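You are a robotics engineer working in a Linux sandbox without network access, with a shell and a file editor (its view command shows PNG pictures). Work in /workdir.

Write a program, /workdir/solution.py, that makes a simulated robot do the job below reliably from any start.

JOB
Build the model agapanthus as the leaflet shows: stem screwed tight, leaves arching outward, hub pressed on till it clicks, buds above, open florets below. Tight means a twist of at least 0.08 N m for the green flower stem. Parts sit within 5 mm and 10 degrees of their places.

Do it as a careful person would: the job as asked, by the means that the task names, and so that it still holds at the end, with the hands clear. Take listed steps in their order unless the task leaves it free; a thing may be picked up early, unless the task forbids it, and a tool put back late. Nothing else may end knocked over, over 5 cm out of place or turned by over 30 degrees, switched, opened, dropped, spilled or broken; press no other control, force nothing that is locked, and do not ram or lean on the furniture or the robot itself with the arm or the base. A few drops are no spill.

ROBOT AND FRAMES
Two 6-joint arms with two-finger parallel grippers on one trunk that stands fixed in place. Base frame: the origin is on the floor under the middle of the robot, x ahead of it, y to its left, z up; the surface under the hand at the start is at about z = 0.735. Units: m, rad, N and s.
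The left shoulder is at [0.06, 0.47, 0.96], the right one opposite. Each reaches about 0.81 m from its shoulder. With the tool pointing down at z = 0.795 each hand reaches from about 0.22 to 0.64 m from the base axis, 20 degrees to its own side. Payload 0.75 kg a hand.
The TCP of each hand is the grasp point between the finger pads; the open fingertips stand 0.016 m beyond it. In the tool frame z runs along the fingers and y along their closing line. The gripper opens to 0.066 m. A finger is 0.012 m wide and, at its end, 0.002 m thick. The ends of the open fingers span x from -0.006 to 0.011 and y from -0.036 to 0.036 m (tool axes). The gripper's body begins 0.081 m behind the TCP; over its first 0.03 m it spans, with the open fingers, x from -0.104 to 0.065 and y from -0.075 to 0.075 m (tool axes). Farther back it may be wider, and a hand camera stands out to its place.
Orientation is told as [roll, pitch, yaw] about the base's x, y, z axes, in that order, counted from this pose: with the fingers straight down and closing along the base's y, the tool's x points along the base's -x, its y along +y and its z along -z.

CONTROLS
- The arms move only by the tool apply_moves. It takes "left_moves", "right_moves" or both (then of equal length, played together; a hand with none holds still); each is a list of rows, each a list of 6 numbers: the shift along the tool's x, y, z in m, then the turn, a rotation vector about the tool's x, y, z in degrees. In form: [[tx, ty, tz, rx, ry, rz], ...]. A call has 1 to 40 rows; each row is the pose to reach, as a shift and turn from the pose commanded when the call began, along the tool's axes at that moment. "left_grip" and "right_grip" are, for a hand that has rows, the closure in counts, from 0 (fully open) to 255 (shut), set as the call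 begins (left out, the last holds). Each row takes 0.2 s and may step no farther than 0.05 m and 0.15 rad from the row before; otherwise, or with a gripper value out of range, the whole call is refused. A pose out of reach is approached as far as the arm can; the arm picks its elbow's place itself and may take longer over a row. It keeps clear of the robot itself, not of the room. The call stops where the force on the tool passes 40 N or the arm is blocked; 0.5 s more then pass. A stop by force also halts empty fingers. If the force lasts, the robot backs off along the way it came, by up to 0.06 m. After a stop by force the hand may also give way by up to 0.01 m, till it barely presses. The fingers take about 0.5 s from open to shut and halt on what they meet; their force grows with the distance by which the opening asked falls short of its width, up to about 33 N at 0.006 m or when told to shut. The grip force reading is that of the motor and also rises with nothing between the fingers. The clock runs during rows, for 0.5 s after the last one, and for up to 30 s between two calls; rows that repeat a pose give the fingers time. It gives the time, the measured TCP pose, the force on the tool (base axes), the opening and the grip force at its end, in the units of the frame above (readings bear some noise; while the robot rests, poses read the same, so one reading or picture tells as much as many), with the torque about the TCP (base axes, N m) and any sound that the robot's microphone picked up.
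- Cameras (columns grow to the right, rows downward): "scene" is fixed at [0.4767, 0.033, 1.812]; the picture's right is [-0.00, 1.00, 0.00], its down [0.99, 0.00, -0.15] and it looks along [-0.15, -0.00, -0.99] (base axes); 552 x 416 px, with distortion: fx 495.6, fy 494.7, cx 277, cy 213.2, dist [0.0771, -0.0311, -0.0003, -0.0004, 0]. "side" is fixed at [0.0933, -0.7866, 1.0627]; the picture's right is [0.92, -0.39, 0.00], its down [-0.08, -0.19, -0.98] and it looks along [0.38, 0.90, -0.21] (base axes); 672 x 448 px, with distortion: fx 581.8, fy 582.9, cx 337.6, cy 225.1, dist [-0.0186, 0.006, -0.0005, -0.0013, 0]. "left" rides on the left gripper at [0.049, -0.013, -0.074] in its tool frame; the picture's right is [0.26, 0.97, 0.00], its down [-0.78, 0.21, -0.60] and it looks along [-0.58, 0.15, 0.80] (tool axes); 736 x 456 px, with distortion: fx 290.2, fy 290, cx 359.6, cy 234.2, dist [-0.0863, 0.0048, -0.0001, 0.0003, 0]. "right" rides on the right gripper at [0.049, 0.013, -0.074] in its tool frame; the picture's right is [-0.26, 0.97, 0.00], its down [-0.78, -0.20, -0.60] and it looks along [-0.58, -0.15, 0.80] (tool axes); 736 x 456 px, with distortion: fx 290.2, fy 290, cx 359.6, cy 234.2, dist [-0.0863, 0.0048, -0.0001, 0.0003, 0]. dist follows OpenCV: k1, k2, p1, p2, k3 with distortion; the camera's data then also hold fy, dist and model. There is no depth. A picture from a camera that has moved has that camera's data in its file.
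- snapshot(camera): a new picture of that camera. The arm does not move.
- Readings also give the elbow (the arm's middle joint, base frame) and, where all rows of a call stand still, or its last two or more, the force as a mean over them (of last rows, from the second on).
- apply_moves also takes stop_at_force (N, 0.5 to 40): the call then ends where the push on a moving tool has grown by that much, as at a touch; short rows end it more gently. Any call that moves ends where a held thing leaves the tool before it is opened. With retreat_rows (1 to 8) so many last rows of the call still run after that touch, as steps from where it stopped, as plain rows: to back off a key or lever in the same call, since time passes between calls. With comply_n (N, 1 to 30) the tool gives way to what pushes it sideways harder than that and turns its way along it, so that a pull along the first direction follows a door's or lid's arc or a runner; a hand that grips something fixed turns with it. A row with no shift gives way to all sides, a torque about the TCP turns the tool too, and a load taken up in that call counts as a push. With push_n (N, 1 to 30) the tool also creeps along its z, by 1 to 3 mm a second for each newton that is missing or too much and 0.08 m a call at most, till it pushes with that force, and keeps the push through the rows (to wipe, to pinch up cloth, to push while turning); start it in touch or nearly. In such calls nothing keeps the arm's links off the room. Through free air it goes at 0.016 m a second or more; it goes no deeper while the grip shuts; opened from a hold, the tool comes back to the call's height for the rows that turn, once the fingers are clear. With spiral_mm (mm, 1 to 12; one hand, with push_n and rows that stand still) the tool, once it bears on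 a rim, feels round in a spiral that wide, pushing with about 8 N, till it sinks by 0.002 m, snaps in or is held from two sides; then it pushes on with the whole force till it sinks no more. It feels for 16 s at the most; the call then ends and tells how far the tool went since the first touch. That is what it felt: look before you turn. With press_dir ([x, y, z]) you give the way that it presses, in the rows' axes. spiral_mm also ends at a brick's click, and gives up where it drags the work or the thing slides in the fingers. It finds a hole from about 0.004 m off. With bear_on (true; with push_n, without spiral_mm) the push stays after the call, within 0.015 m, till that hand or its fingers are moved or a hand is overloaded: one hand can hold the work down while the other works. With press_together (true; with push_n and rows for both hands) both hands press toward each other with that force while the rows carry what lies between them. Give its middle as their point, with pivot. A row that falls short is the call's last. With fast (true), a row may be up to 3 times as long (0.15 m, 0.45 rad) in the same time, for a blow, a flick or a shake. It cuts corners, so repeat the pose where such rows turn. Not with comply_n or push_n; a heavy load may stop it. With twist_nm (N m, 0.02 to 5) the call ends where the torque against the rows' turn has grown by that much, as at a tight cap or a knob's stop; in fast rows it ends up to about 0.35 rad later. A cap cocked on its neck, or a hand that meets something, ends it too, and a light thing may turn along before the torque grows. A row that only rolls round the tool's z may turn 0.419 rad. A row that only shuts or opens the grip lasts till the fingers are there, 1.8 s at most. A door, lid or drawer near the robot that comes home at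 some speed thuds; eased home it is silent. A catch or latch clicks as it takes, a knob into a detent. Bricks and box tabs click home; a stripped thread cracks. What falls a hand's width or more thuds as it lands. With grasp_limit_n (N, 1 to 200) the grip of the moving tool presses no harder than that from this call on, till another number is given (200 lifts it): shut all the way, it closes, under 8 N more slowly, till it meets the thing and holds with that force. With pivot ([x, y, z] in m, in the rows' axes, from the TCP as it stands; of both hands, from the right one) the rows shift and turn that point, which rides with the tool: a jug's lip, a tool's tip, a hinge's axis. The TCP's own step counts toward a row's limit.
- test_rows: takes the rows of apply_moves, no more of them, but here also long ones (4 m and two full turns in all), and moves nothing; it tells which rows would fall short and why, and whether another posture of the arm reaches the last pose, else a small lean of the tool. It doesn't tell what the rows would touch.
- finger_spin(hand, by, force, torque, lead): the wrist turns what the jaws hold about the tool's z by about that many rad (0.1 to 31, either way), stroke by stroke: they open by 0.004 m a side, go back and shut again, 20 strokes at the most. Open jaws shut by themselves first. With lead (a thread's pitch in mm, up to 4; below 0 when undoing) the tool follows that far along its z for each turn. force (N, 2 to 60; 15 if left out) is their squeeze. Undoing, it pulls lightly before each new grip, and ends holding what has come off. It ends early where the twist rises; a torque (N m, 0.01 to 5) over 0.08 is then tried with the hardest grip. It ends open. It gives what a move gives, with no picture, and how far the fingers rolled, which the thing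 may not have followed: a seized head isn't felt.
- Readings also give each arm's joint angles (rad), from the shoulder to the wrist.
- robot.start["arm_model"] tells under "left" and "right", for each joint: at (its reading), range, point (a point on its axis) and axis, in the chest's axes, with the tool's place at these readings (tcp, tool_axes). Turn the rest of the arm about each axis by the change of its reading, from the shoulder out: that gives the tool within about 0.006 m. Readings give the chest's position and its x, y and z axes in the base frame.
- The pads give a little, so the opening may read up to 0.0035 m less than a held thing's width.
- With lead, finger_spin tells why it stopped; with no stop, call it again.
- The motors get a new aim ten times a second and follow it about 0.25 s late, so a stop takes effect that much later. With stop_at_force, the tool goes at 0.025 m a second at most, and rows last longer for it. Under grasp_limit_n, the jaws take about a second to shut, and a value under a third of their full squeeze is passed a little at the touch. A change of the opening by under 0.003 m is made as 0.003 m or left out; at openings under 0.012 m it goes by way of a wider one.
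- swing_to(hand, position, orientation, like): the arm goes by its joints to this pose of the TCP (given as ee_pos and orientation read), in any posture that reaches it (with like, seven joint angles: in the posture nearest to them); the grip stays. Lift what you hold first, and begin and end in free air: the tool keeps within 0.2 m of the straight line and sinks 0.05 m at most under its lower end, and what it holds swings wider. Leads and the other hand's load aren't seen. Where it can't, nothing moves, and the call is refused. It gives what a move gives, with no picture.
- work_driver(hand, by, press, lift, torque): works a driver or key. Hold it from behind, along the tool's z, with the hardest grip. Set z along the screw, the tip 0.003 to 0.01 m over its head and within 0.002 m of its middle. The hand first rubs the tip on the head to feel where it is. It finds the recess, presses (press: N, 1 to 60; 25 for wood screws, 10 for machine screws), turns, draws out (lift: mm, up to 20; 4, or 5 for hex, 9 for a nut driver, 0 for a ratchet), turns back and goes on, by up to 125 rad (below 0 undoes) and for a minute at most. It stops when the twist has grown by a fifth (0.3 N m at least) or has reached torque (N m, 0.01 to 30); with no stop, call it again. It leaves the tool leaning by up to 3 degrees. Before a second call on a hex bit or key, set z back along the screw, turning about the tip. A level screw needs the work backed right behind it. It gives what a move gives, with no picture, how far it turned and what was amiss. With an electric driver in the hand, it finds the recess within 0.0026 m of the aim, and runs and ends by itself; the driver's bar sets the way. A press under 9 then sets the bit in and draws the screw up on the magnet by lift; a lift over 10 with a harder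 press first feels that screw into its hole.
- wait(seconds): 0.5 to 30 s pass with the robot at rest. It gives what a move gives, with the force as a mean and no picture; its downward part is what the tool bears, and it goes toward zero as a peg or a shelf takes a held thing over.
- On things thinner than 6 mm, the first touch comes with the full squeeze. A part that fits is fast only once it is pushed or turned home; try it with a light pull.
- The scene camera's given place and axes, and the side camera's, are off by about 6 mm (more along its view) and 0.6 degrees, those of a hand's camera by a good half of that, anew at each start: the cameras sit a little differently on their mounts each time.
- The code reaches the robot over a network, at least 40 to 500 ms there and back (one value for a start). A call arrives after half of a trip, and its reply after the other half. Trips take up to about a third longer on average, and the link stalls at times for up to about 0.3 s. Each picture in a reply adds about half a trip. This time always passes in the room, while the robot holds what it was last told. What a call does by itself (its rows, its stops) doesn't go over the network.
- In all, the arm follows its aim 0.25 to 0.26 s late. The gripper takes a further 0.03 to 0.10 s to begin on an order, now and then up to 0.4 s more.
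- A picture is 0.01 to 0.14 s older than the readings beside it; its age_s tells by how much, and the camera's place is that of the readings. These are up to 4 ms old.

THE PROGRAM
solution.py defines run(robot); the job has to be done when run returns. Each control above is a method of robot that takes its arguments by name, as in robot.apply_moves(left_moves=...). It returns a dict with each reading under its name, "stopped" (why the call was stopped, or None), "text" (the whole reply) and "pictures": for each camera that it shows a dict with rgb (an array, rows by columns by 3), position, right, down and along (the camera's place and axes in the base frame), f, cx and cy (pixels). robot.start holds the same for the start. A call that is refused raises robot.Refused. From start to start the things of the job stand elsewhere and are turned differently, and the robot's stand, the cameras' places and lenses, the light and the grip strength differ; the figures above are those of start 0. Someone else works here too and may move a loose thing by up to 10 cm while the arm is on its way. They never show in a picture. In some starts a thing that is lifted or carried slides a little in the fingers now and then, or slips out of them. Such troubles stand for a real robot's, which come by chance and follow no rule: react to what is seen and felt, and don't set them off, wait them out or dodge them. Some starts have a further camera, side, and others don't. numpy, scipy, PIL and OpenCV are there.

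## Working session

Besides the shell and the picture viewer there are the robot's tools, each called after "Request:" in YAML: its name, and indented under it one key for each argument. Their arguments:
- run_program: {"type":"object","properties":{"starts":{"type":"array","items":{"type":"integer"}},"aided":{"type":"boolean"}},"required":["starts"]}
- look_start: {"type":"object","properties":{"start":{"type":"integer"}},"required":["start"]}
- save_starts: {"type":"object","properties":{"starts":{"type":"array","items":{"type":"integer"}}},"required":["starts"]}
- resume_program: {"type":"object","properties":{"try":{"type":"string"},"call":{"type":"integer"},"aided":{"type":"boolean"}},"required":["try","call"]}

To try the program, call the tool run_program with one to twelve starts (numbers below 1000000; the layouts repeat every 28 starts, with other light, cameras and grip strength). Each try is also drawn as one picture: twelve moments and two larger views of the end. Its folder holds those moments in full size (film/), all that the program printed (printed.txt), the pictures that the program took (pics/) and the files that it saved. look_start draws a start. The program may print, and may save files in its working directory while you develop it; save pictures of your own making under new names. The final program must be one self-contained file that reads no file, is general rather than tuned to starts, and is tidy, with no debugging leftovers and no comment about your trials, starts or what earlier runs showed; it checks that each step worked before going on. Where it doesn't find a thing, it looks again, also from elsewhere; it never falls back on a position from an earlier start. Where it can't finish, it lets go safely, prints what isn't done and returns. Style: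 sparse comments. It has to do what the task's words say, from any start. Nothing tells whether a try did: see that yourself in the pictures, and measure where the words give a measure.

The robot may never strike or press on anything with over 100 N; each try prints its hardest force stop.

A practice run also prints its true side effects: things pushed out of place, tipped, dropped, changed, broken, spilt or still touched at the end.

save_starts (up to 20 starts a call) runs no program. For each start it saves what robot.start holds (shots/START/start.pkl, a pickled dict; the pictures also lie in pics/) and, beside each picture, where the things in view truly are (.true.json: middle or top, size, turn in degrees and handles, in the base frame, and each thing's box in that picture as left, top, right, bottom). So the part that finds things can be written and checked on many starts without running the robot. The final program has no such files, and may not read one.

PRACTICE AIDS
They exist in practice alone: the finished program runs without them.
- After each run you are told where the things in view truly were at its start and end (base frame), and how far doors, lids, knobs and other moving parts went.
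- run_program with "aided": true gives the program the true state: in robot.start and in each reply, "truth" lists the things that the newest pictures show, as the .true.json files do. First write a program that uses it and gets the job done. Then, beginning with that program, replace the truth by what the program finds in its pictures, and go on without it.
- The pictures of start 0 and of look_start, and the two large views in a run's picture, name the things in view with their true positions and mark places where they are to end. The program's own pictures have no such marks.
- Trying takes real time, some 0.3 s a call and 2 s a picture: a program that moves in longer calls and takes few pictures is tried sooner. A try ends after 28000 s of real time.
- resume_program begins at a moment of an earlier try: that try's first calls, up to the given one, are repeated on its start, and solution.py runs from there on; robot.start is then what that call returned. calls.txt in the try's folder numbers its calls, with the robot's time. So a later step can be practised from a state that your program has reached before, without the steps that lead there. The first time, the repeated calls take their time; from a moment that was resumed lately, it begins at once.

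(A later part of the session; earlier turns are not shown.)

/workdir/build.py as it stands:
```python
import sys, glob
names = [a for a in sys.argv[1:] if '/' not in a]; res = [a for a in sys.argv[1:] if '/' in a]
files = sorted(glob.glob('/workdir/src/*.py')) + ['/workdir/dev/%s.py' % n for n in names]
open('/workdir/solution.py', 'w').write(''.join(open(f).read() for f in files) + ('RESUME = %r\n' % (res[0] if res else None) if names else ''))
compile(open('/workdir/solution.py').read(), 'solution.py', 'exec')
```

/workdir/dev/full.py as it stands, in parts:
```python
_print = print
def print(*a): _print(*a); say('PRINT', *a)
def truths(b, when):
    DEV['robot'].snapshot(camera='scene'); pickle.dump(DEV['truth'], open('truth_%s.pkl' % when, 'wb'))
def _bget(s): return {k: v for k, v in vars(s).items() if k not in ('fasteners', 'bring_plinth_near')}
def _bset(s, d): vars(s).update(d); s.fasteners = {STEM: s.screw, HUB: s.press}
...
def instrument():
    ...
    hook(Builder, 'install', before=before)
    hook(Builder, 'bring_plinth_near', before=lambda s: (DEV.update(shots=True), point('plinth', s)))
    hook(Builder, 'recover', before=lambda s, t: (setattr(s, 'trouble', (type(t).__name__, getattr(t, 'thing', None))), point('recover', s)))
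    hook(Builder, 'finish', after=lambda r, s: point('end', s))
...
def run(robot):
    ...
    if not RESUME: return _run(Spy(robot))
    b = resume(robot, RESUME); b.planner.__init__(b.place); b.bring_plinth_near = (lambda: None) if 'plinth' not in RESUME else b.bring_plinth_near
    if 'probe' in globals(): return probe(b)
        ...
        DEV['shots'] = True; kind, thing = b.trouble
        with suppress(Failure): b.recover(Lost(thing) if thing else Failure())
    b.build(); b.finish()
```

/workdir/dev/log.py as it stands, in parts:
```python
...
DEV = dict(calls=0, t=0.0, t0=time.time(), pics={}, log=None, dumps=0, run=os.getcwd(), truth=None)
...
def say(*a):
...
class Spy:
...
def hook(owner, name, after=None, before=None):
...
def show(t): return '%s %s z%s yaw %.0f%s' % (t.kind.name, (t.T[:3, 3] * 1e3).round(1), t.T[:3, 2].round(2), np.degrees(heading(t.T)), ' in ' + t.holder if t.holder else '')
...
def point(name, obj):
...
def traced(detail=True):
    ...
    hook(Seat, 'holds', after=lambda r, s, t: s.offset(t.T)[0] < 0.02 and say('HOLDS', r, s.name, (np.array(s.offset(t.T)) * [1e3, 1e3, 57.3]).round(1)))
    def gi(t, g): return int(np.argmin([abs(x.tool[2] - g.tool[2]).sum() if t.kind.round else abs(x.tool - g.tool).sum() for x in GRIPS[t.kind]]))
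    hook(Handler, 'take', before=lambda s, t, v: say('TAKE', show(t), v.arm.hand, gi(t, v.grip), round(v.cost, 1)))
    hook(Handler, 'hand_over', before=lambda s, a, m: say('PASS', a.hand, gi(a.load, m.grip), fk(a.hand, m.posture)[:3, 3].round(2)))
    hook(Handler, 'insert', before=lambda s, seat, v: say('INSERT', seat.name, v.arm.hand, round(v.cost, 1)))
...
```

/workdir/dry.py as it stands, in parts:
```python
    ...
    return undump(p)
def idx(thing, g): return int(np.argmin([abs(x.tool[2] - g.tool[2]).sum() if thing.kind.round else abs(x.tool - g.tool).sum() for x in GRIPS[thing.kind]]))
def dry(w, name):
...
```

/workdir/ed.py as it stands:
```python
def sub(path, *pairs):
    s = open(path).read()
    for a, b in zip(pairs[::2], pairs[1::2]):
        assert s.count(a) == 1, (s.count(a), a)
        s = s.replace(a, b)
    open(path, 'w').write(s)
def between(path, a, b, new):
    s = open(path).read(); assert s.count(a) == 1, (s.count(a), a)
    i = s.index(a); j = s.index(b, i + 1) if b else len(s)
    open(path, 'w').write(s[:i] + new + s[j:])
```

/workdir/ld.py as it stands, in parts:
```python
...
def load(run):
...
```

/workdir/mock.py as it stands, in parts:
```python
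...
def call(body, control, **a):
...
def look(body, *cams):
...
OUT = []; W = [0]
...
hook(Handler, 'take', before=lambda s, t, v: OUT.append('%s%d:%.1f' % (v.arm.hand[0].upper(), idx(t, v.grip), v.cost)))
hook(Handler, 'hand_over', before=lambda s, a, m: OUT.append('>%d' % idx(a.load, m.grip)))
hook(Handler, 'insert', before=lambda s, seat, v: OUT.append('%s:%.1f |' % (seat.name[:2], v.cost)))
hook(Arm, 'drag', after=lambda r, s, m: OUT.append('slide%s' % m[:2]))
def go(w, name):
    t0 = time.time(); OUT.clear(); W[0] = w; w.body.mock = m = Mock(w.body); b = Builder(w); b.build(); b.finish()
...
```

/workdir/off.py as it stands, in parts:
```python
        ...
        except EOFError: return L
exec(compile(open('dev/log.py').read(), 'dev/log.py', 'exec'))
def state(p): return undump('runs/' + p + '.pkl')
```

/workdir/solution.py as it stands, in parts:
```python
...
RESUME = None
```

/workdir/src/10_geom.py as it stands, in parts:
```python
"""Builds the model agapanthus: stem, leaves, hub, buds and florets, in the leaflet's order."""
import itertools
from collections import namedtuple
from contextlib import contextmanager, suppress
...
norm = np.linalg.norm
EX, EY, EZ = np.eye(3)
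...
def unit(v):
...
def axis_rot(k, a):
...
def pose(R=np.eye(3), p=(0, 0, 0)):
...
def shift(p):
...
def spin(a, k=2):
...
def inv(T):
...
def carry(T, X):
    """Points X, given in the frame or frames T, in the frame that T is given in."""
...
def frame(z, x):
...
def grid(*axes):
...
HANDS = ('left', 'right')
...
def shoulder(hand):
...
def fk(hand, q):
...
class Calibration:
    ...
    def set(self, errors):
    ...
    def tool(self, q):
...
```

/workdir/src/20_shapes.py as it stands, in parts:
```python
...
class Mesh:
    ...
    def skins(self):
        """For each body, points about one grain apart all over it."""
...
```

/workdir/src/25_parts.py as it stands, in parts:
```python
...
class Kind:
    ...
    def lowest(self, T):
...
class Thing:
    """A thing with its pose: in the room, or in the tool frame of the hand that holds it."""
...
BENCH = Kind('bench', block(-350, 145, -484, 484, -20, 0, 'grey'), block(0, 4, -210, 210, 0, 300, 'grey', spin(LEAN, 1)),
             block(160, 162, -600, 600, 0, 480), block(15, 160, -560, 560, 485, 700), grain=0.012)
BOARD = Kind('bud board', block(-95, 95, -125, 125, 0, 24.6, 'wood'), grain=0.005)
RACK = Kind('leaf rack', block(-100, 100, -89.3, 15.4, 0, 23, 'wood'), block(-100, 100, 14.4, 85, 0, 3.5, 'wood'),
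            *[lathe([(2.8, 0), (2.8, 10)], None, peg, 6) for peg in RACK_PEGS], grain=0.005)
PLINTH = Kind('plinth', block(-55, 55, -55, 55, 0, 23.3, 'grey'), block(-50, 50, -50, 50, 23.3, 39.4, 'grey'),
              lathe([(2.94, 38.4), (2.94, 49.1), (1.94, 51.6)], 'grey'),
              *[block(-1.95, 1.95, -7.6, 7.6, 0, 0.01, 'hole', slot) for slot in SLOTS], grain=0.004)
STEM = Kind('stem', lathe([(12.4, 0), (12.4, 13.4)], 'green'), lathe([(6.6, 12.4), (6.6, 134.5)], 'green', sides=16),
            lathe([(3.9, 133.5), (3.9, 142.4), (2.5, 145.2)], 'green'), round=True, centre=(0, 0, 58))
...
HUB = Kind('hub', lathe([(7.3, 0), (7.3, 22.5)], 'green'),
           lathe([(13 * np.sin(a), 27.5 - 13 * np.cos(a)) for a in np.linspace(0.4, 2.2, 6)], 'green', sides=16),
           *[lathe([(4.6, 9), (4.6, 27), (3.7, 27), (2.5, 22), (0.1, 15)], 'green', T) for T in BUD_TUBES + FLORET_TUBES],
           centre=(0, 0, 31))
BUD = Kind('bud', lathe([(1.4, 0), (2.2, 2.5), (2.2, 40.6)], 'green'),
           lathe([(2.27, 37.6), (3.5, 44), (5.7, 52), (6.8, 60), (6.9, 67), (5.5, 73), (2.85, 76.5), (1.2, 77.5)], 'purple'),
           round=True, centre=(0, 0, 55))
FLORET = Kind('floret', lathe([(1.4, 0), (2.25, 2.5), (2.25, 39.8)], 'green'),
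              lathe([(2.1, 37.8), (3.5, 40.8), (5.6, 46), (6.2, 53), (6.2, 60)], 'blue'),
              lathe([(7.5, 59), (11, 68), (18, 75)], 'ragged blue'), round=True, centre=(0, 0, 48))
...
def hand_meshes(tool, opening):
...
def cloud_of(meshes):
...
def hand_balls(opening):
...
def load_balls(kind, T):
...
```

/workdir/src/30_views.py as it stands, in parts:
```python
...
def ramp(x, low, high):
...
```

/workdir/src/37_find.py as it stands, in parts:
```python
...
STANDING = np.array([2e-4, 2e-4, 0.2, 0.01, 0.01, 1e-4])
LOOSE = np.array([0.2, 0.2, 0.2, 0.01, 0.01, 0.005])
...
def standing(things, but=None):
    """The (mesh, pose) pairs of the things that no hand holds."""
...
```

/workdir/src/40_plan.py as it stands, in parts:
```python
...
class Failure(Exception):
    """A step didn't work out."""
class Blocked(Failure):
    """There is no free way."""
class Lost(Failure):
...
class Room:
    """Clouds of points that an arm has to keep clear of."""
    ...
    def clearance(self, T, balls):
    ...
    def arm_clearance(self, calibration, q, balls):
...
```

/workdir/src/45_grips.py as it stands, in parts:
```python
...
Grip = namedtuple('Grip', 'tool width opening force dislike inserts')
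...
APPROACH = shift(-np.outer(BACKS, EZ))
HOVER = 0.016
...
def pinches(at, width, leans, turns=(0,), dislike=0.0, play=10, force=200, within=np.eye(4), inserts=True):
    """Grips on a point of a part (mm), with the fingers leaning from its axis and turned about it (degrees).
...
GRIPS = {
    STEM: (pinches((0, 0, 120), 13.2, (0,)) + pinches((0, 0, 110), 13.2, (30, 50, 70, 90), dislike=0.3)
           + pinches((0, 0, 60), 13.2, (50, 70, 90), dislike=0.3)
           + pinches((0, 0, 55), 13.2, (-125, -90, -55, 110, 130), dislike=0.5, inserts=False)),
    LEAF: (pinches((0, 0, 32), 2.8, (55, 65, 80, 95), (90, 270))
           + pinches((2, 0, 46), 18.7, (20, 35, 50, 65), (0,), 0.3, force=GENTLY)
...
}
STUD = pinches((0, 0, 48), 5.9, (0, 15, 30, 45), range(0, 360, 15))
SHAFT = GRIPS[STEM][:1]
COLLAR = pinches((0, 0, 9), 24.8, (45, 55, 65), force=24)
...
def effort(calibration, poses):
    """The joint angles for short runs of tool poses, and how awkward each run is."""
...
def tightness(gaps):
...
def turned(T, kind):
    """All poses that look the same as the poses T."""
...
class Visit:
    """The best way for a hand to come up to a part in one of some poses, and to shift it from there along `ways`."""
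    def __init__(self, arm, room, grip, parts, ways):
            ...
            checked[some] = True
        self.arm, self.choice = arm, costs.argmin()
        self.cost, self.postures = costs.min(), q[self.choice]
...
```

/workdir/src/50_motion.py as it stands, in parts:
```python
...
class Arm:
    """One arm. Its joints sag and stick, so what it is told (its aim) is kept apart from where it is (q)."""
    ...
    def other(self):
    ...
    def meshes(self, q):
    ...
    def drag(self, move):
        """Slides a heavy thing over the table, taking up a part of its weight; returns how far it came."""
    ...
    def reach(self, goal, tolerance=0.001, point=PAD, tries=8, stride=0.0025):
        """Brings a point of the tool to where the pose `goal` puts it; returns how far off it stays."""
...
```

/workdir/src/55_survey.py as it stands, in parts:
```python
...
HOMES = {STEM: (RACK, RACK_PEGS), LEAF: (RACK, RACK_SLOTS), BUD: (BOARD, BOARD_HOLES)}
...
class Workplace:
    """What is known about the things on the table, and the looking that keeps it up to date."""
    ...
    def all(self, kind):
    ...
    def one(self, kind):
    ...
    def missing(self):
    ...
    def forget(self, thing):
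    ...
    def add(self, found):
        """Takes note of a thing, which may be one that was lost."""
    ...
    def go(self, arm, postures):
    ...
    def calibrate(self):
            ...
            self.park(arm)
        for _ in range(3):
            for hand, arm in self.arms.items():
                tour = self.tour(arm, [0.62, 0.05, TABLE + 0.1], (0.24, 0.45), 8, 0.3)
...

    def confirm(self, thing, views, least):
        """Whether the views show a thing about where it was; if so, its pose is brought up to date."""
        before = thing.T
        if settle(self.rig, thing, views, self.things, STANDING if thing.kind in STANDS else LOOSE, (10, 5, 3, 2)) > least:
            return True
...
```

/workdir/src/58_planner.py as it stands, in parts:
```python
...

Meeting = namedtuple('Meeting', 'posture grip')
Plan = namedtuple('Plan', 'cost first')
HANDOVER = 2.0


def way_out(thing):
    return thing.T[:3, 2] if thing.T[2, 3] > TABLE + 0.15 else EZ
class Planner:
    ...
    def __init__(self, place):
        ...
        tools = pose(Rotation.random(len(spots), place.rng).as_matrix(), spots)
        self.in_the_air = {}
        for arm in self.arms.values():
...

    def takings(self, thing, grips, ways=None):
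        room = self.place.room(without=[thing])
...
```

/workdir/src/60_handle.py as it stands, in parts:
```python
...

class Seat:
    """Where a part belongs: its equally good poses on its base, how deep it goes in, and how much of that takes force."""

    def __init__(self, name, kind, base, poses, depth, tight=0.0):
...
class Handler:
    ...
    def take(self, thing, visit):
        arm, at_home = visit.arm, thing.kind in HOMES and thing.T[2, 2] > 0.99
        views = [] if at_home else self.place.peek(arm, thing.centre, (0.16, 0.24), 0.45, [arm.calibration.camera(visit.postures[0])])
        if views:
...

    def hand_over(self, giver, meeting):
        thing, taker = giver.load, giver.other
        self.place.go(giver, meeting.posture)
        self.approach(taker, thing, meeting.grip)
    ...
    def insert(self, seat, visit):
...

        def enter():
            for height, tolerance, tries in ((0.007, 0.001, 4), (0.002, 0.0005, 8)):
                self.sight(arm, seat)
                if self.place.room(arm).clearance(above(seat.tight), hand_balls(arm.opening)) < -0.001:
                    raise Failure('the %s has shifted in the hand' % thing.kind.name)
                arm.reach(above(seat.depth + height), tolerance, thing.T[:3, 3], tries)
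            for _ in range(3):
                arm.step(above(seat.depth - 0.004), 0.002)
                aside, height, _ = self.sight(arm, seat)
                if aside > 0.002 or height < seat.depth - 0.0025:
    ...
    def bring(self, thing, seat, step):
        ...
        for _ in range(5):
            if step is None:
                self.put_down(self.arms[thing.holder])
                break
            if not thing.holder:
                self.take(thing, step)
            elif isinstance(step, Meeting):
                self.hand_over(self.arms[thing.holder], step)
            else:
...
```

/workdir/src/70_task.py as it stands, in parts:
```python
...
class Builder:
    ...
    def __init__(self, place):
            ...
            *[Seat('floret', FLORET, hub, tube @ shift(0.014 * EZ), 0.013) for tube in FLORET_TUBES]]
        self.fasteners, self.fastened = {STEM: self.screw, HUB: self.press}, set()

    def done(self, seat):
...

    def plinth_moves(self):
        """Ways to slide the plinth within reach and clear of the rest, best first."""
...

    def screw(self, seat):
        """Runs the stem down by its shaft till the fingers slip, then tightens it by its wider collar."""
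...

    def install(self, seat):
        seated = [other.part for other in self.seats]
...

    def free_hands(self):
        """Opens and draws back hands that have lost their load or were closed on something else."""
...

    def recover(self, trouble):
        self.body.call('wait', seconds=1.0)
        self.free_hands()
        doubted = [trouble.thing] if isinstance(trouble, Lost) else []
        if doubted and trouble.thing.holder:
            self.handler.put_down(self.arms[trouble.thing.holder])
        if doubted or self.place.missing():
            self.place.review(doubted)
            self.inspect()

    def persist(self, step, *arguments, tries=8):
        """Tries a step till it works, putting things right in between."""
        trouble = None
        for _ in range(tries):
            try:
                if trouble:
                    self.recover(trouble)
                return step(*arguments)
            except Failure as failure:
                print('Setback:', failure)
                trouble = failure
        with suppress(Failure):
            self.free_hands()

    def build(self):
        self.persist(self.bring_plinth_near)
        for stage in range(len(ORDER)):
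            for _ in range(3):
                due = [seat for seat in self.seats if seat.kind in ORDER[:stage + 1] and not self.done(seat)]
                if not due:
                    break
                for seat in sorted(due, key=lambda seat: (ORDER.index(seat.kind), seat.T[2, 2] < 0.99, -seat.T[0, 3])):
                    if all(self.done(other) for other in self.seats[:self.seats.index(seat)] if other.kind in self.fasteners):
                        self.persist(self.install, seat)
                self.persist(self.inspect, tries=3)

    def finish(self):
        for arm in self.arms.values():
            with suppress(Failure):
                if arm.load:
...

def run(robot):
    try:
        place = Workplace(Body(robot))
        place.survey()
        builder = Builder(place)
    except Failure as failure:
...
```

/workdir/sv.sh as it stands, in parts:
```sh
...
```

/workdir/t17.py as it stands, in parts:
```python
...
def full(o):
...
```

```bash
cd /workdir && cat > e_.py <<'E'
from ed import *
sub('src/10_geom.py', "import itertools\n", "import heapq\nimport itertools\n")
sub('src/45_grips.py', "STUD = pinches(", '''ACROSS = [sign * lean for sign in (1, -1) for lean in range(60, 136, 15)]
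FINGERTIP_GRIPS = {
    kind: [grip._replace(tool=grip.tool @ shift(-0.0025 * EZ)) for at, width, dislike in places for lean in ACROSS
           for grip in pinches((0, 0, at), width, (lean,), dislike=dislike, play=5, force=15, inserts=30 < at < 60 and 0 < lean < 110)]
    for kind, places in ((FLORET, ((53, 12.4, 1.2), (35, 4.5, 1.5), (15, 4.5, 2))), (BUD, ((63, 13.7, 1.2), (35, 4.4, 1.5))))}
STUD = pinches(''')
between('src/58_planner.py', "Plan = namedtuple", "HANDOVER", "")
sub('src/58_planner.py', "self.in_the_air = {}", "self.in_the_air, self.pairings = {}, {}")
between('src/58_planner.py', "    def takings(", None, '''    def takings(self, thing, grips=None, ways=(), more=()):
        """The visits by which a free hand gets hold of a thing, best first. Unless grips are given, it is to be lifted."""
        room = self.place.room(without=[thing], more=more)
        if grips is None:
            grips, ways = GRIPS[thing.kind] + FINGERTIP_GRIPS.get(thing.kind, []), np.outer((0.02, 0.04), way_out(thing))
        visits = [Visit(arm, room, grip, turned(thing.T, thing.kind), np.reshape(ways, (-1, 3)))
                  for arm in self.arms.values() if not arm.load for grip in grips]
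        return sorted((visit for visit in visits if np.isfinite(visit.cost)), key=lambda visit: visit.cost + visit.grip.dislike)

    def taking(self, thing, grips=None, ways=()):
        for visit in self.takings(thing, grips, ways):
            return visit
        raise Blocked('no hand gets at the %s' % thing.kind.name)

    def partners(self, kind, held):
        """The grips that leave room for a hand that holds a part, each with its tool poses and how tight these are."""
        if key_of(held) not in self.pairings:
            hand = Room([cloud_of(hand_meshes(T, held.opening)) for T in APPROACH] + [cloud_of(hand_meshes(np.eye(4), held.width))], -1)
            self.pairings[key_of(held)] = partners = []
            for grip in GRIPS[kind]:
                tools = turned(np.eye(4), kind)[::2] @ grip.tool
                gaps = hand.clearance(inv(held.tool) @ tools[:, None] @ APPROACH, hand_balls(grip.opening)).min(1) - 0.003
                if gaps.max() > 0:
                    partners.append((grip, tools[gaps > 0], tightness(gaps[gaps > 0])))
        return self.pairings[key_of(held)]

    def meeting(self, giver, room, kind, held, grip, tools, crowding):
        """Where the other hand can take over what the giver holds, or None."""
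        taker, balls = giver.other, hand_balls(grip.opening)
        offered, postures, costs = self.in_the_air[giver]
        some = np.nonzero(room.tree.query(offered[:, :3, 3], distance_upper_bound=0.07)[0] > 0.06)[0][:8000 // len(tools)]
        runs, totals = effort(taker.calibration, (offered[some, None] @ inv(held.tool) @ tools)[:, :, None] @ APPROACH[::2])
        totals += costs[some, None] + crowding
        loaded = np.r_[hand_balls(held.opening), load_balls(kind, inv(held.tool))]
        for i, j in zip(*np.unravel_index(np.argsort(totals, None)[:min(80, np.isfinite(totals).sum())], totals.shape)):
            posture = postures[some[i]]
            if (room.arm_clearance(giver.calibration, posture, loaded).min() > 0.015
                    and room.arm_clearance(taker.calibration, runs[i, j], balls).min() > 0.015
                    and Room([cloud_of(giver.meshes(q)[3:]) for q in posture]).arm_clearance(taker.calibration, runs[i, j], balls).min() > 0.015):
                return Meeting(giver, posture[-1], grip._replace(tool=tools[j]))
        return None

    def plan(self, things, seat):
        """Finds the cheapest chain of holds by which one of the things gets to a seat.

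        Returns that thing and the chain's first step, a Visit or a Meeting; or else two Nones.
        """
        room = self.place.room(without=things if len(things) == 1 else ())
        ways = np.outer((seat.depth / 2, seat.depth + HOVER), seat.T[:3, 2])
        placings, reached, queue, numbers = {}, set(), [], itertools.count()

        def placing(arm, grip):
            if (arm, key_of(grip)) not in placings:
                placings[arm, key_of(grip)] = Visit(arm, room, grip, seat.poses, ways)
            return placings[arm, key_of(grip)]

        def offer(cost, arm, grip, *rest):
            to_come = min(placing(arm, grip).cost if grip.inserts else np.inf, HANDOVER + easiest)
            heapq.heappush(queue, (cost + to_come, next(numbers), cost, arm, grip, *rest))

        easiest = min(placing(arm, grip).cost + grip.dislike for arm in self.arms.values() for grip in GRIPS[seat.kind] if grip.inserts)
        for thing in things:
            if thing.holder:
                offer(0, self.arms[thing.holder], self.arms[thing.holder].hold._replace(tool=inv(thing.T)), thing, None, None)
            for visit in () if thing.holder else self.takings(thing):
                offer(visit.cost + visit.grip.dislike, visit.arm, visit.pattern, thing, visit, None)
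        best = DEAREST, None, None
        while queue and queue[0][0] < best[0]:
            cost, arm, grip, thing, first, passing = heapq.heappop(queue)[2:]
            if (arm, key_of(grip)) in reached:
                continue
            meeting = passing and self.meeting(arm.other, room, seat.kind, *passing)
            if meeting or not passing:
                reached.add((arm, key_of(grip)))
                if grip.inserts and cost + placing(arm, grip).cost < best[0]:
                    best = cost + placing(arm, grip).cost, thing, first or meeting or placing(arm, grip)
                for partner, tools, crowding in self.partners(seat.kind, grip) if cost + HANDOVER + easiest < best[0] else ():
                    offer(cost + HANDOVER + partner.dislike + crowding.min(), arm.other, partner,
                          thing, first or meeting, (grip, partner, tools, crowding))
        return best[1:]
''')
sub('src/58_planner.py', "'posture grip'", "'giver posture grip'", "HANDOVER = 2.0\n", "HANDOVER, DEAREST = 2.0, 16.0\n", "def way_out(", "def key_of(grip):\n    return grip.tool.tobytes(), grip.opening\n\n\ndef way_out(")
sub('src/45_grips.py', "self.arm, self.choice = arm, costs.argmin()", "self.arm, self.pattern, self.choice = arm, grip, costs.argmin()")
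between('src/60_handle.py', "        def enter():", "            for _ in range(3):\n                arm.step(above(seat.depth - 0.004)", '''        def enter():
            for gap in (0.007, 0.002, 0.002, 0.002):
                aside, height, _ = self.sight(arm, seat)
                if aside < 0.0007 and height < seat.depth + 0.0035:
                    break
                if self.place.room(arm).clearance(above(seat.tight), hand_balls(arm.opening)) < -0.001:
                    raise Failure('the %s has shifted in the hand' % thing.kind.name)
                arm.reach(above(seat.depth + gap), gap / 5, thing.T[:3, 3], 6)
''')
between('src/60_handle.py', "                self.hand_over(self.arms[thing.holder], step)", None, '''                self.hand_over(step)
            else:
                return self.insert(seat, step)
            step = self.planner.plan([thing], seat)[1]
        raise Failure('the %s could not be got into a fitting hold' % seat.name)

    def free_spots(self, clear_of):
        """Points on the table and on the board, and how much room there is around each."""
        bench, spots, spaces = self.place.one(BENCH), [], []
        for top in [bench, *self.place.all(BOARD)]:
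            low, high = np.array(TOPS[top.kind])
            local = self.rng.uniform(low, high, (3000, 3))
            others = cKDTree(np.concatenate([cloud_of(standing(set(self.place.things) - {bench, top})), *clear_of])[:, :2])
            spots.append(carry(top.T, local))
            spaces.append(np.minimum(others.query(spots[-1][:, :2])[0] - 0.01, np.minimum(local - low, high - local)[:, :2].min(1)))
        return np.concatenate(spots), np.concatenate(spaces)

    def put_down(self, arm, clear_of=()):
        """Lays the load on a free spot, if possible as it would rest there. It has to be found again."""
        thing, room = arm.load, self.place.room(more=clear_of)
        spots, spaces = self.free_spots(clear_of)
        resting = spin(self.rng.uniform(0, 2 * np.pi, 1500)) @ self.rng.choice(thing.kind.rests, 1500)
        anyhow = pose(Rotation.random(1500, self.rng).as_matrix())
        for parts, share in ((resting, 1), (resting, 0.8), (anyhow, 1), (anyhow, 0.6)):
            chosen = self.rng.choice(spots[spaces >= share * min(thing.mesh.radius + 0.005, spaces.max())], len(parts))
            offsets = np.c_[carry(parts, thing.mesh.middle)[:, :2], thing.kind.lowest(parts) - 0.002]
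            visit = Visit(arm, room, arm.hold._replace(tool=inv(thing.T)), shift(chosen - offsets) @ parts, [0.03 * EZ])
            if np.isfinite(visit.cost):
                self.place.go(arm, visit.postures[::-1])
                arm.step(arm.calibration.tool(visit.postures[-2]))
                self.release(arm)
                return self.place.forget(thing)
        raise Blocked('there is no place to put the %s down' % thing.kind.name)
''')
sub('src/60_handle.py', '''    def hand_over(self, giver, meeting):
        thing, taker = giver.load, giver.other
''', '''    def hand_over(self, meeting):
        giver, taker, thing = meeting.giver, meeting.giver.other, meeting.giver.load
''', "\n\nclass Seat:", "SEATED = np.array([0.04, 0.04, 0.04, 0.0005, 0.0005, 0.0005])\nTOPS = {BENCH: ((-0.33, -0.46, 0), (0, 0.46, 0)), BOARD: ((-0.095, -0.125, 0.0246), (0.095, 0.125, 0.0246))}\n\n\nclass Seat:")
sub('src/55_survey.py', "def confirm(self, thing, views, least):", "def confirm(self, thing, views, least, spread=LOOSE, reaches=(10, 5, 3, 2)):", "else LOOSE, (10, 5, 3, 2)) > least", "else spread, reaches) > least")
E
python e_.py
```

```text
(no output)
```

```bash
cd /workdir && cat > e_.py <<'E'
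from ed import *
sub('src/70_task.py', "self.fasteners, self.fastened = {STEM: self.screw, HUB: self.press}, set()\n", "self.fasteners, self.fastened, self.site = {STEM: self.screw, HUB: self.press}, set(), np.zeros(3)\n")
between('src/70_task.py', "    def plinth_moves(self):", "    def screw(", '''    def loose(self, *kinds):
        return [thing for thing in self.place.things if thing.kind in kinds and thing not in self.plinth.stack]

    def model_at(self, T):
        """Points on the finished model, if its plinth had the pose T."""
        hubs = T @ next(seat.local[:3:2] for seat in self.seats if seat.kind is HUB)
        return cloud_of([(seat.kind.mesh, base @ seat.local[0]) for seat in self.seats for base in ([T] if seat.base is self.plinth else hubs)])

    def sites(self, movable):
        """Moves that bring the plinth within reach and clear of the rest, best first, each with the parts in its way."""
        bench, T = self.place.one(BENCH), self.plinth.T
        moves = grid(np.arange(-24, 10), np.arange(-20, 21), (0,)) / 100
        spots, ways = T[:3, 3] + moves, np.linspace(0, moves @ T[:3, :2], 16, axis=1)

        def hindrance(things):
            gaps = cKDTree(carry(inv(T), cloud_of(standing(things)))[::3, :2]).query(ways, p=np.inf)[0] - 0.055
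            return gaps.min(1) < np.minimum(gaps[:, 0] - 0.001, 0.012), 4 * ramp(gaps[:, -1], 0.11, 0) ** 2

        near, far = np.sort([norm(spots[:, :2] - shoulder(hand)[:2], axis=1) for hand in HANDS], 0)
        to_leaflet = -carry(inv(bench.T), spots)[:, 0]
        blocked, costs = hindrance(set(self.place.things) - {bench, *self.plinth.stack, *movable})
        costs += (4 * norm(moves, axis=1) + 0.5 * moves.any(1) + 12 * ramp(near, 0.5, 0.6) ** 2 + 20 * (near > 0.545)
                  + 3 * ramp(far, 0.6, 0.8) ** 2 + 4 * ramp(spots[:, 0], 0.37, 0.48) ** 2
                  + 3 * ramp(to_leaflet, 0.25, 0.12) ** 2 + ramp(to_leaflet, 0.22, 0.27))
        in_the_way = {}
        for thing in movable:
            in_the_way[thing], crowding = hindrance([thing])
            costs += np.minimum(crowding + 9 * in_the_way[thing], 5 if thing.kind is HUB else 2)
        for k in np.argsort(costs):
            if not blocked[k] and to_leaflet[k] < 0.265:
                yield moves[k], [thing for thing in movable if in_the_way[thing][k]]

    def arrange(self):
        """Slides the plinth to where the hands can work all round it, and lays aside the parts that it would hem in."""
        if norm(self.plinth.T[:3, 3] - self.site) < 0.03:
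            return
        movable = [thing for thing in self.loose(*ORDER) if not (thing.holder or at_home(thing)) and self.planner.takings(thing)]
        handle, grips = (self.seats[0].part, COLLAR) if self.seats[0].part else (self.plinth, STUD)
        for move, in_the_way in itertools.islice(self.sites(movable), 0, 40, 4):
            if (visits := self.planner.takings(handle, grips, np.linspace(0, move, 4)[1:], self.plinth.stack)) or not move.any():
                break
        else:
            raise Blocked('the plinth cannot be brought within reach')
        model = [self.model_at(shift(move) @ self.plinth.T)]
        track = [carry(T @ self.plinth.T, PLINTH.mesh.skins[0]) for T in shift(np.linspace(0, move, 4))]
        for thing in movable:
            if thing in in_the_way or not self.planner.takings(thing, more=model):
                self.handler.take(thing, self.planner.taking(thing))
                self.handler.put_down(self.arms[thing.holder], model + track)
                self.place.review()
        if move.any():
            arm, grip = visits[0].arm, visits[0].grip
            self.handler.approach(arm, handle, grip)
            self.handler.close(arm, handle, grip)
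            self.plinth.move(shift(arm.drag(move)) @ self.plinth.T)
            self.handler.release(arm)
            self.handler.measure({self.plinth: STANDING}, self.body.look(arm.hand))
        self.site = self.plinth.T[:3, 3]

''')
between('src/70_task.py', "    def install(self, seat):", "    def free_hands(", '''    def lay_aside(self, unless=None):
        for arm in self.arms.values():
            if arm.load and arm.load.kind is not unless:
                self.handler.put_down(arm, [self.model_at(self.plinth.T)])
                self.place.review()

    def fetch(self, seat):
        """Brings a part to a seat: the one in hand, one that is in the seat's way, or else the handiest."""
        loose = self.loose(seat.kind)
        if not loose:
            raise Failure('no %s is at hand' % seat.kind.name)
        loose = [thing for thing in loose if thing.holder] or [thing for thing in loose if norm(seat.offset(thing.T)[:2]) < 0.02] or loose
        thing, step = self.planner.plan(loose, seat)
        if step:
            self.handler.bring(thing, seat, step)
            return thing
        thing = self.place.rng.choice(loose)
        if not thing.holder and not self.planner.takings(thing):
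            self.handler.shove(thing)
        elif not thing.holder and not at_home(thing):
            self.handler.take(thing, self.planner.taking(thing))
        raise Blocked('no %s could be brought to its seat' % seat.kind.name)

    def install(self, seat):
        for thing in self.loose(seat.kind):
            if not seat.part and not thing.holder and seat.holds(thing):
                seat.fill(thing)
        self.lay_aside(unless=None if seat.part else seat.kind)
        self.arrange()
        if not seat.part:
            seat.fill(self.fetch(seat))
        if not self.done(seat):
            self.fasteners[seat.kind](seat)
            self.fastened.add(seat)

    def inspect(self):
        """Looks at the model from both sides, and frees the seats whose parts don't sit in them."""
        centres, views = np.array([thing.centre for thing in self.plinth.stack]), []
        for arm in self.arms.values():
            for _ in range(0 if arm.load else 2):
                views += self.place.peek(arm, (centres.min(0) + centres.max(0)) / 2, (0.26, 0.34), 0.3, [view.T for view in views])
        if len(views) < 2:
            raise Blocked('the model cannot be looked at')
        self.handler.measure({self.plinth: STANDING}, views)

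        def sits(seat):
            return self.place.confirm(seat.part, views, 0.45, SEATED, (4, 2)) and seat.holds(seat.part)

        for seat in self.seats:
            if seat.part and not sits(seat):
                views += self.place.close_ups(seat.part.centre, 3, views, lowest=0.1)
                if not sits(seat):
                    thing = seat.part
                    self.vacate(seat)
                    self.place.forget(thing)
        if self.place.lost:
            self.place.review()

''')
between('src/70_task.py', "    def recover(self, trouble):", "    def finish(", '''    def recover(self, trouble):
        self.body.call('wait', seconds=1.0)
        self.free_hands()
        doubted = [trouble.thing] if isinstance(trouble, Lost) else []
        if isinstance(trouble, Blocked) or doubted and trouble.thing.holder:
            self.lay_aside()
        if doubted or self.place.missing():
            self.place.review(doubted)
            self.inspect()

    def persist(self, step, *arguments, tries=6):
        """Tries a step till it works, putting things right in between."""
        trouble = None
        for _ in range(tries):
            try:
                if trouble:
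                    self.recover(trouble)
                return step(*arguments)
            except Failure as failure:
                print('Setback:', failure)
                trouble = failure
        with suppress(Failure):
            self.free_hands()

    def due(self):
        """The unfinished seats of the leaflet's earliest unfinished step: the upright ones first, then from far to near."""
        seats = [seat for seat in self.seats if not self.done(seat)]
        return sorted((seat for seat in seats if seat.kind is seats[0].kind), key=lambda seat: (seat.T[2, 2] < 0.95, -seat.T[0, 3]))

    def build(self):
        rounds = Counter()
        while (seats := self.due()) and rounds[seats[0].kind] < 4:
            rounds[seats[0].kind] += 1
            for seat in seats:
                if all(self.done(other) for other in self.seats if ORDER.index(other.kind) < ORDER.index(seat.kind)):
                    self.persist(self.install, seat)
            self.persist(self.inspect, tries=3)

''')
sub('src/10_geom.py', "from collections import namedtuple", "from collections import Counter, namedtuple")
sub('src/58_planner.py', "def takings(self, thing, grips=None, ways=(), more=()):", "def takings(self, thing, grips=None, ways=(), along=(), more=()):", "room = self.place.room(without=[thing], more=more)", "room = self.place.room(without=[thing, *along], more=more)",
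 "def way_out(", "def at_home(thing):\n    return thing.kind in HOMES and thing.T[2, 2] > 0.98\n\n\ndef way_out(")
sub('src/60_handle.py', '''        arm, at_home = visit.arm, thing.kind in HOMES and thing.T[2, 2] > 0.99
        views = [] if at_home else''', '''        arm = visit.arm
        views = [] if at_home(thing) else''', '''            if step is None:
                self.put_down(self.arms[thing.holder])
                break
''', '''            if step is None:
                break
''', "raise Failure('the %s could not be got into a fitting hold' % seat.name)", "raise Blocked('the %s could not be got into a fitting hold' % seat.name)",
"    def free_spots(", '''    def shove(self, thing):
        """Pushes a part that no grip gets at with the shut fingertips, to where one does. It has to be found again."""
        start, room, options = thing.T, self.place.room(without=[thing]), []
        skin, fingertips = carry(start, thing.mesh.skin), Grip(shift([-0.003, 0, -0.013]), 0, 0, 200, 0, False)
        itself, proud = Room([skin], 0), skin[skin[:, 2] > skin[:, 2].min() + 0.008]
        for way in axis_rot(2, self.rng.uniform(0, 2 * np.pi, 24))[:, :, 0] * self.rng.uniform(0.02, 0.06, (24, 1)):
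            gaps = room.tree.query(proud + np.linspace(0, way, 6)[:, None])[0].min(1)
            line = skin[np.abs(np.cross(unit(way), skin - thing.centre)[:, 2]) < 0.01]
            tips = pose(frame(self.rng.normal(size=(600, 3)) * [0.5, 0.5, 0] - EZ, self.rng.normal(size=(600, 3))),
                        self.rng.choice(line, 600) - 0.008 * unit(way))
            tips = tips[itself.clearance(tips[:, None] @ fingertips.tool @ APPROACH, hand_balls(0)).min(1) > 0.001]
            low, high = np.array(TOPS[BENCH]) - carry(inv(self.place.one(BENCH).T), thing.centre + way)
            if len(tips) and gaps.min() >= min(gaps[0], 0.004) and max(*low[:2], -high[1]) < -0.02:
                thing.T = shift(way) @ start
                ease = min([visit.cost + visit.grip.dislike for visit in self.planner.takings(thing)] + [8 + 30 * way[0]])
                thing.T = start
                options += [(Visit(arm, room, fingertips, tips, [way / 2, way]), way, ease) for arm in self.arms.values() if not arm.load]
        options = [option for option in options if np.isfinite(option[0].cost)]
        if options:
            visit, way, _ = min(options, key=lambda option: option[0].cost + option[2])
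            grip = fingertips._replace(tool=inv(start) @ visit.arm.calibration.tool(visit.postures[2]))
            self.approach(visit.arm, thing, grip)
            visit.arm.hold = grip
            visit.arm.step(shift(way + 0.005 * unit(way)) @ visit.arm.tool)
            self.release(visit.arm)
            self.place.forget(thing)

    def free_spots(''')
sub('dev/full.py', "('fasteners', 'bring_plinth_near')", "('fasteners',)", "    hook(Builder, 'bring_plinth_near', before=lambda s: (DEV.update(shots=True), point('plinth', s)))\n", "    hook(Handler, 'shove', before=lambda s, t: say('SHOVE', show(t)))\n    hook(Arm, 'drag', after=lambda r, s, m: say('DRAG', m[:2], r[:2].round(3)))\n",
 "; b.bring_plinth_near = (lambda: None) if 'plinth' not in RESUME else b.bring_plinth_near", "; vars(b).setdefault('site', b.plinth.T[:3, 3])",
 "def print(*a): _print(*a); say('PRINT', *a)", '''class Enough(BaseException): pass
def print(*a):
    say('PRINT', *a); DEV['setbacks'] = DEV.get('setbacks', 0) + 1
    if a[0] != 'Setback:': _print(*a)
    elif DEV['setbacks'] > 10 or time.time() - DEV['t0'] > 4000: raise Enough''', "def run(robot):\n    instrument()", "def run(robot):\n    try: run_(robot)\n    except Enough: _print('DEV STOP')\ndef run_(robot):\n    instrument()",
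 "b.recover(Lost(thing) if thing else Failure())", "b.recover(Lost(thing) if thing else globals()[kind]())")
sub('mock.py', "before=lambda s, a, m: OUT.append('>%d' % idx(a.load, m.grip))", "before=lambda s, m: OUT.append('>%d' % idx(m.giver.load, m.grip))", "def go(w, name):", '''hook(Handler, 'put_down', before=lambda s, a, *x: OUT.append('PUT'))
def shoved(s, t):
    OUT.append('SHOVE'); old = Arm.step
    def st(a, goal, *x, **k):
        if a.hold: t.T = shift((goal[:3, 3] - a.tool[:3, 3]) * [1, 1, 0]) @ t.T; Arm.step = old
        return old(a, goal, *x, **k)
    Arm.step = st
hook(Handler, 'shove', before=shoved)
Workplace.review = lambda s, d=(): [s.add(Thing(t.kind, t.T)) for t in list(s.lost)]
def go(w, name):''')
sub('dev/log.py', "before=lambda s, a, m: say('PASS', a.hand, gi(a.load, m.grip), fk(a.hand, m.posture)[:3, 3].round(2))", "before=lambda s, m: say('PASS', m.giver.hand, gi(m.giver.load, m.grip), fk(m.giver.hand, m.posture)[:3, 3].round(2))", "for x in GRIPS[t.kind]]", "for x in GRIPS[t.kind] + FINGERTIP_GRIPS.get(t.kind, [])]")
sub('dry.py', "for x in GRIPS[thing.kind]]", "for x in GRIPS[thing.kind] + FINGERTIP_GRIPS.get(thing.kind, [])]")
E
python e_.py; sh sv.sh mock.py 3
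```

```text
028_start1 cpu 39 t 1106 calls 413 pics 376 [ 0.42 -0.09] R15:0.3 PUT slide[-0.04 -0.04] R0:0.0 st:0.0 | R20:0.1 le:0.4 | R14:0.5 le:0.2 | R20:0.1 le:0.2 | R8:0.2 le:0.2 | R15:0.0 hu:0.1 | L0:1.0 bu:0.0 | L5:0.0 >4 bu:0.4 | L7:0.3 bu:0.1 | L5:0.0 >3 bu:0.5 | L5:0.0 bu:0.0 | L7:0.3 bu:0.1 | L5:0.2 fl:0.4 | R18:1.3 fl:0.1 | L18:0.2 fl:0.5 | L19:0.4 fl:0.3 | L18:0.4 fl:0.5 | <The agapanthus is built.>
028_start0 cpu 48 t 1225 calls 475 pics 418 [0.37 0.06] L5:0.7 PUT slide[-0.13  0.02] R1:0.1 st:0.0 | R15:0.2 >6 >27 le:0.3 | R17:0.3 >6 >35 >0 le:0.6 | R14:0.4 le:0.0 | R19:0.3 >34 >40 >14 le:0.1 | R5:0.3 hu:0.0 | L6:0.2 bu:0.0 | L7:0.3 bu:0.0 | L5:0.0 bu:0.1 | L7:0.3 bu:0.0 | L5:0.0 bu:0.0 | L6:0.2 bu:0.1 | L5:0.1 fl:0.4 | L19:0.6 fl:1.3 | L18:1.1 fl:0.4 | L18:1.3 fl:0.1 | L49:3.2 >5 fl:2.9 | <The agapanthus is built.>
028_start2 cpu 46 t 1213 calls 457 pics 396 [0.31 0.14] L18:0.8 PUT L19:0.1 PUT L20:0.2 PUT slide[-0.09  0.  ] R1:0.0 st:0.1 | L17:0.2 >40 >14 le:0.2 | R24:0.2 le:0.2 | L19:0.3 >40 >14 le:0.1 | R16:0.2 le:0.7 | L20:0.0 hu:0.1 | L5:0.0 bu:0.0 | L5:0.0 bu:0.1 | L7:0.3 bu:0.0 | L5:0.0 bu:0.0 | L6:0.3 bu:0.0 | L5:0.0 bu:0.1 | L5:0.1 fl:0.3 | L18:0.2 fl:0.2 | L5:0.2 fl:0.7 | L19:0.4 fl:0.7 | L19:1.4 fl:0.4 | <The agapanthus is built.>
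028_start3 cpu 38 t 1111 calls 425 pics 374 [0.35 0.05] L10:0.4 PUT R20:0.3 PUT slide[-0.13  0.  ] R1:0.1 st:0.0 | R1:0.8 le:0.4 | R14:0.4 le:0.1 | R35:1.1 >0 le:0.5 | R8:0.1 le:0.2 | R20:0.0 hu:0.0 | L6:0.2 bu:0.0 | L7:0.3 bu:0.0 | L5:0.0 bu:0.1 | L7:0.3 bu:0.0 | L5:0.0 bu:0.0 | L5:0.0 bu:0.1 | L18:0.3 fl:0.1 | R21:0.4 fl:0.5 | L18:0.3 fl:0.3 | L18:0.4 fl:0.1 | L19:0.6 fl:0.5 | <The agapanthus is built.>
028_start5 cpu 42 t 1015 calls 386 pics 366 [ 0.37 -0.06] slide[-0.08 -0.01] R0:0.0 st:0.0 | R20:0.1 le:0.6 | R14:0.5 le:0.2 | R14:0.4 le:0.2 | R8:0.2 le:0.2 | R0:0.4 hu:0.1 | L7:0.3 bu:0.1 | L7:0.3 bu:0.1 | L8:0.4 bu:0.3 | L5:0.0 bu:0.0 | L8:0.4 bu:0.2 | L6:0.2 bu:0.1 | L5:0.2 fl:0.5 | L20:0.1 fl:0.5 | L26:0.2 >3 fl:0.8 | L19:1.2 fl:0.5 | L19:1.2 fl:0.4 | <The agapanthus is built.>
028_start4 cpu 45 t 1072 calls 400 pics 370 [ 0.36 -0.06] R0:0.3 PUT slide[-0.1  -0.01] R0:0.0 st:0.0 | R14:0.4 le:0.4 | R20:0.1 le:0.3 | R14:0.5 le:0.1 | R8:0.2 le:0.2 | R0:0.1 hu:0.1 | L7:0.3 bu:0.1 | L1:1.2 bu:0.2 | L6:0.2 bu:0.1 | L8:0.4 bu:0.2 | L5:0.0 bu:0.0 | L7:0.3 bu:0.1 | L5:0.2 fl:0.4 | L26:0.2 >2 fl:0.4 | L18:0.7 fl:0.4 | L21:0.1 fl:0.4 | L19:1.5 fl:0.5 | <The agapanthus is built.>
```

```bash
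cd /workdir && cat > e_.py <<'E'
from ed import *
sub('src/70_task.py', '''    def model_at(self, T):
        """Points on the finished model, if its plinth had the pose T."""
''', '''    def model_at(self, T, kinds=ORDER):
        """Points on the finished model, if its plinth had the pose T."""
''', "for seat in self.seats for base in ([T] if seat.base is self.plinth else hubs)])", "for seat in self.seats if seat.kind in kinds\n                         for base in ([T] if seat.base is self.plinth else hubs)])",
'''        model = [self.model_at(shift(move) @ self.plinth.T)]
        track = [carry(T @ self.plinth.T, PLINTH.mesh.skins[0]) for T in shift(np.linspace(0, move, 4))]
''', '''        track = shift(np.linspace(0, move, 4)) @ self.plinth.T
''', "more=model):", "more=[self.model_at(track[-1], (STEM, *ORDER[:ORDER.index(thing.kind)]))]):", "model + track)", "[self.model_at(track[-1]), *carry(track, PLINTH.mesh.skin)])",
'''        near, far = np.sort([norm(spots[:, :2] - shoulder(hand)[:2], axis=1) for hand in HANDS], 0)
''', '''        by_the_rack, other = (norm(spots[:, :2] - shoulder(hand)[:2], axis=1)
                              for hand in sorted(HANDS, key=lambda hand: norm(shoulder(hand) - self.place.one(RACK).centre)))
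        near, far = np.sort([by_the_rack, other], 0)
''', "+ 3 * ramp(far, 0.6, 0.8) ** 2 +", "+ 3 * ramp(far, 0.6, 0.8) ** 2 + 2 * ramp(by_the_rack, 0.54, 0.62) +")
E
python e_.py; sh sv.sh mock.py 3 | cut -c1-230; python build.py log full
```

```text
028_start1 cpu 41 t 1058 calls 406 pics 372 [ 0.42 -0.09] slide[-0.04 -0.04] R0:0.0 st:0.0 | R20:0.1 le:0.4 | R14:0.5 le:0.2 | R20:0.1 le:0.2 | R8:0.2 le:0.2 | R0:1.3 hu:0.1 | L0:1.0 bu:0.0 | L5:0.0 >4 bu:0.4 | L7:0.3 bu:0.1 | L5:
028_start0 cpu 46 t 1039 calls 407 pics 371 [ 0.35 -0.03] L5:0.7 PUT slide[-0.15 -0.07] R0:0.0 st:0.0 | R14:0.5 le:0.2 | R21:0.2 le:3.7 | R8:0.2 le:0.1 | R8:0.2 le:0.3 | R5:0.3 hu:0.1 | L6:0.2 bu:0.0 | L7:0.3 bu:0.1 | L5:0.0 bu:0.
028_start2 cpu 43 t 1213 calls 457 pics 396 [0.31 0.14] L18:0.8 PUT L19:0.1 PUT L20:0.2 PUT slide[-0.09  0.  ] R1:0.0 st:0.1 | L17:0.2 >40 >14 le:0.2 | R24:0.2 le:0.2 | L19:0.3 >40 >14 le:0.1 | R16:0.2 le:0.7 | L20:0.0 hu:0.1 | L5
028_start3 cpu 39 t 1114 calls 425 pics 374 [0.34 0.05] L10:0.4 PUT R20:0.3 PUT slide[-0.14  0.  ] R1:0.1 st:0.0 | R1:0.8 le:0.5 | R14:0.4 le:0.1 | R35:1.1 >0 le:2.3 | R8:0.1 le:0.2 | R20:0.0 hu:0.0 | L6:0.2 bu:0.0 | L7:0.3 bu:0.0
028_start5 cpu 40 t 1015 calls 386 pics 366 [ 0.37 -0.06] slide[-0.08 -0.01] R0:0.0 st:0.0 | R20:0.1 le:0.6 | R14:0.5 le:0.2 | R14:0.4 le:0.2 | R8:0.2 le:0.2 | R0:0.4 hu:0.1 | L7:0.3 bu:0.1 | L7:0.3 bu:0.1 | L8:0.4 bu:0.3 | L5:0.0
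028_start4 cpu 44 t 1072 calls 400 pics 370 [ 0.36 -0.06] R0:0.3 PUT slide[-0.1  -0.01] R0:0.0 st:0.0 | R14:0.4 le:0.4 | R20:0.1 le:0.3 | R14:0.5 le:0.1 | R8:0.2 le:0.2 | R0:0.1 hu:0.1 | L7:0.3 bu:0.1 | L1:1.2 bu:0.2 | L6:0.2 bu:0
```

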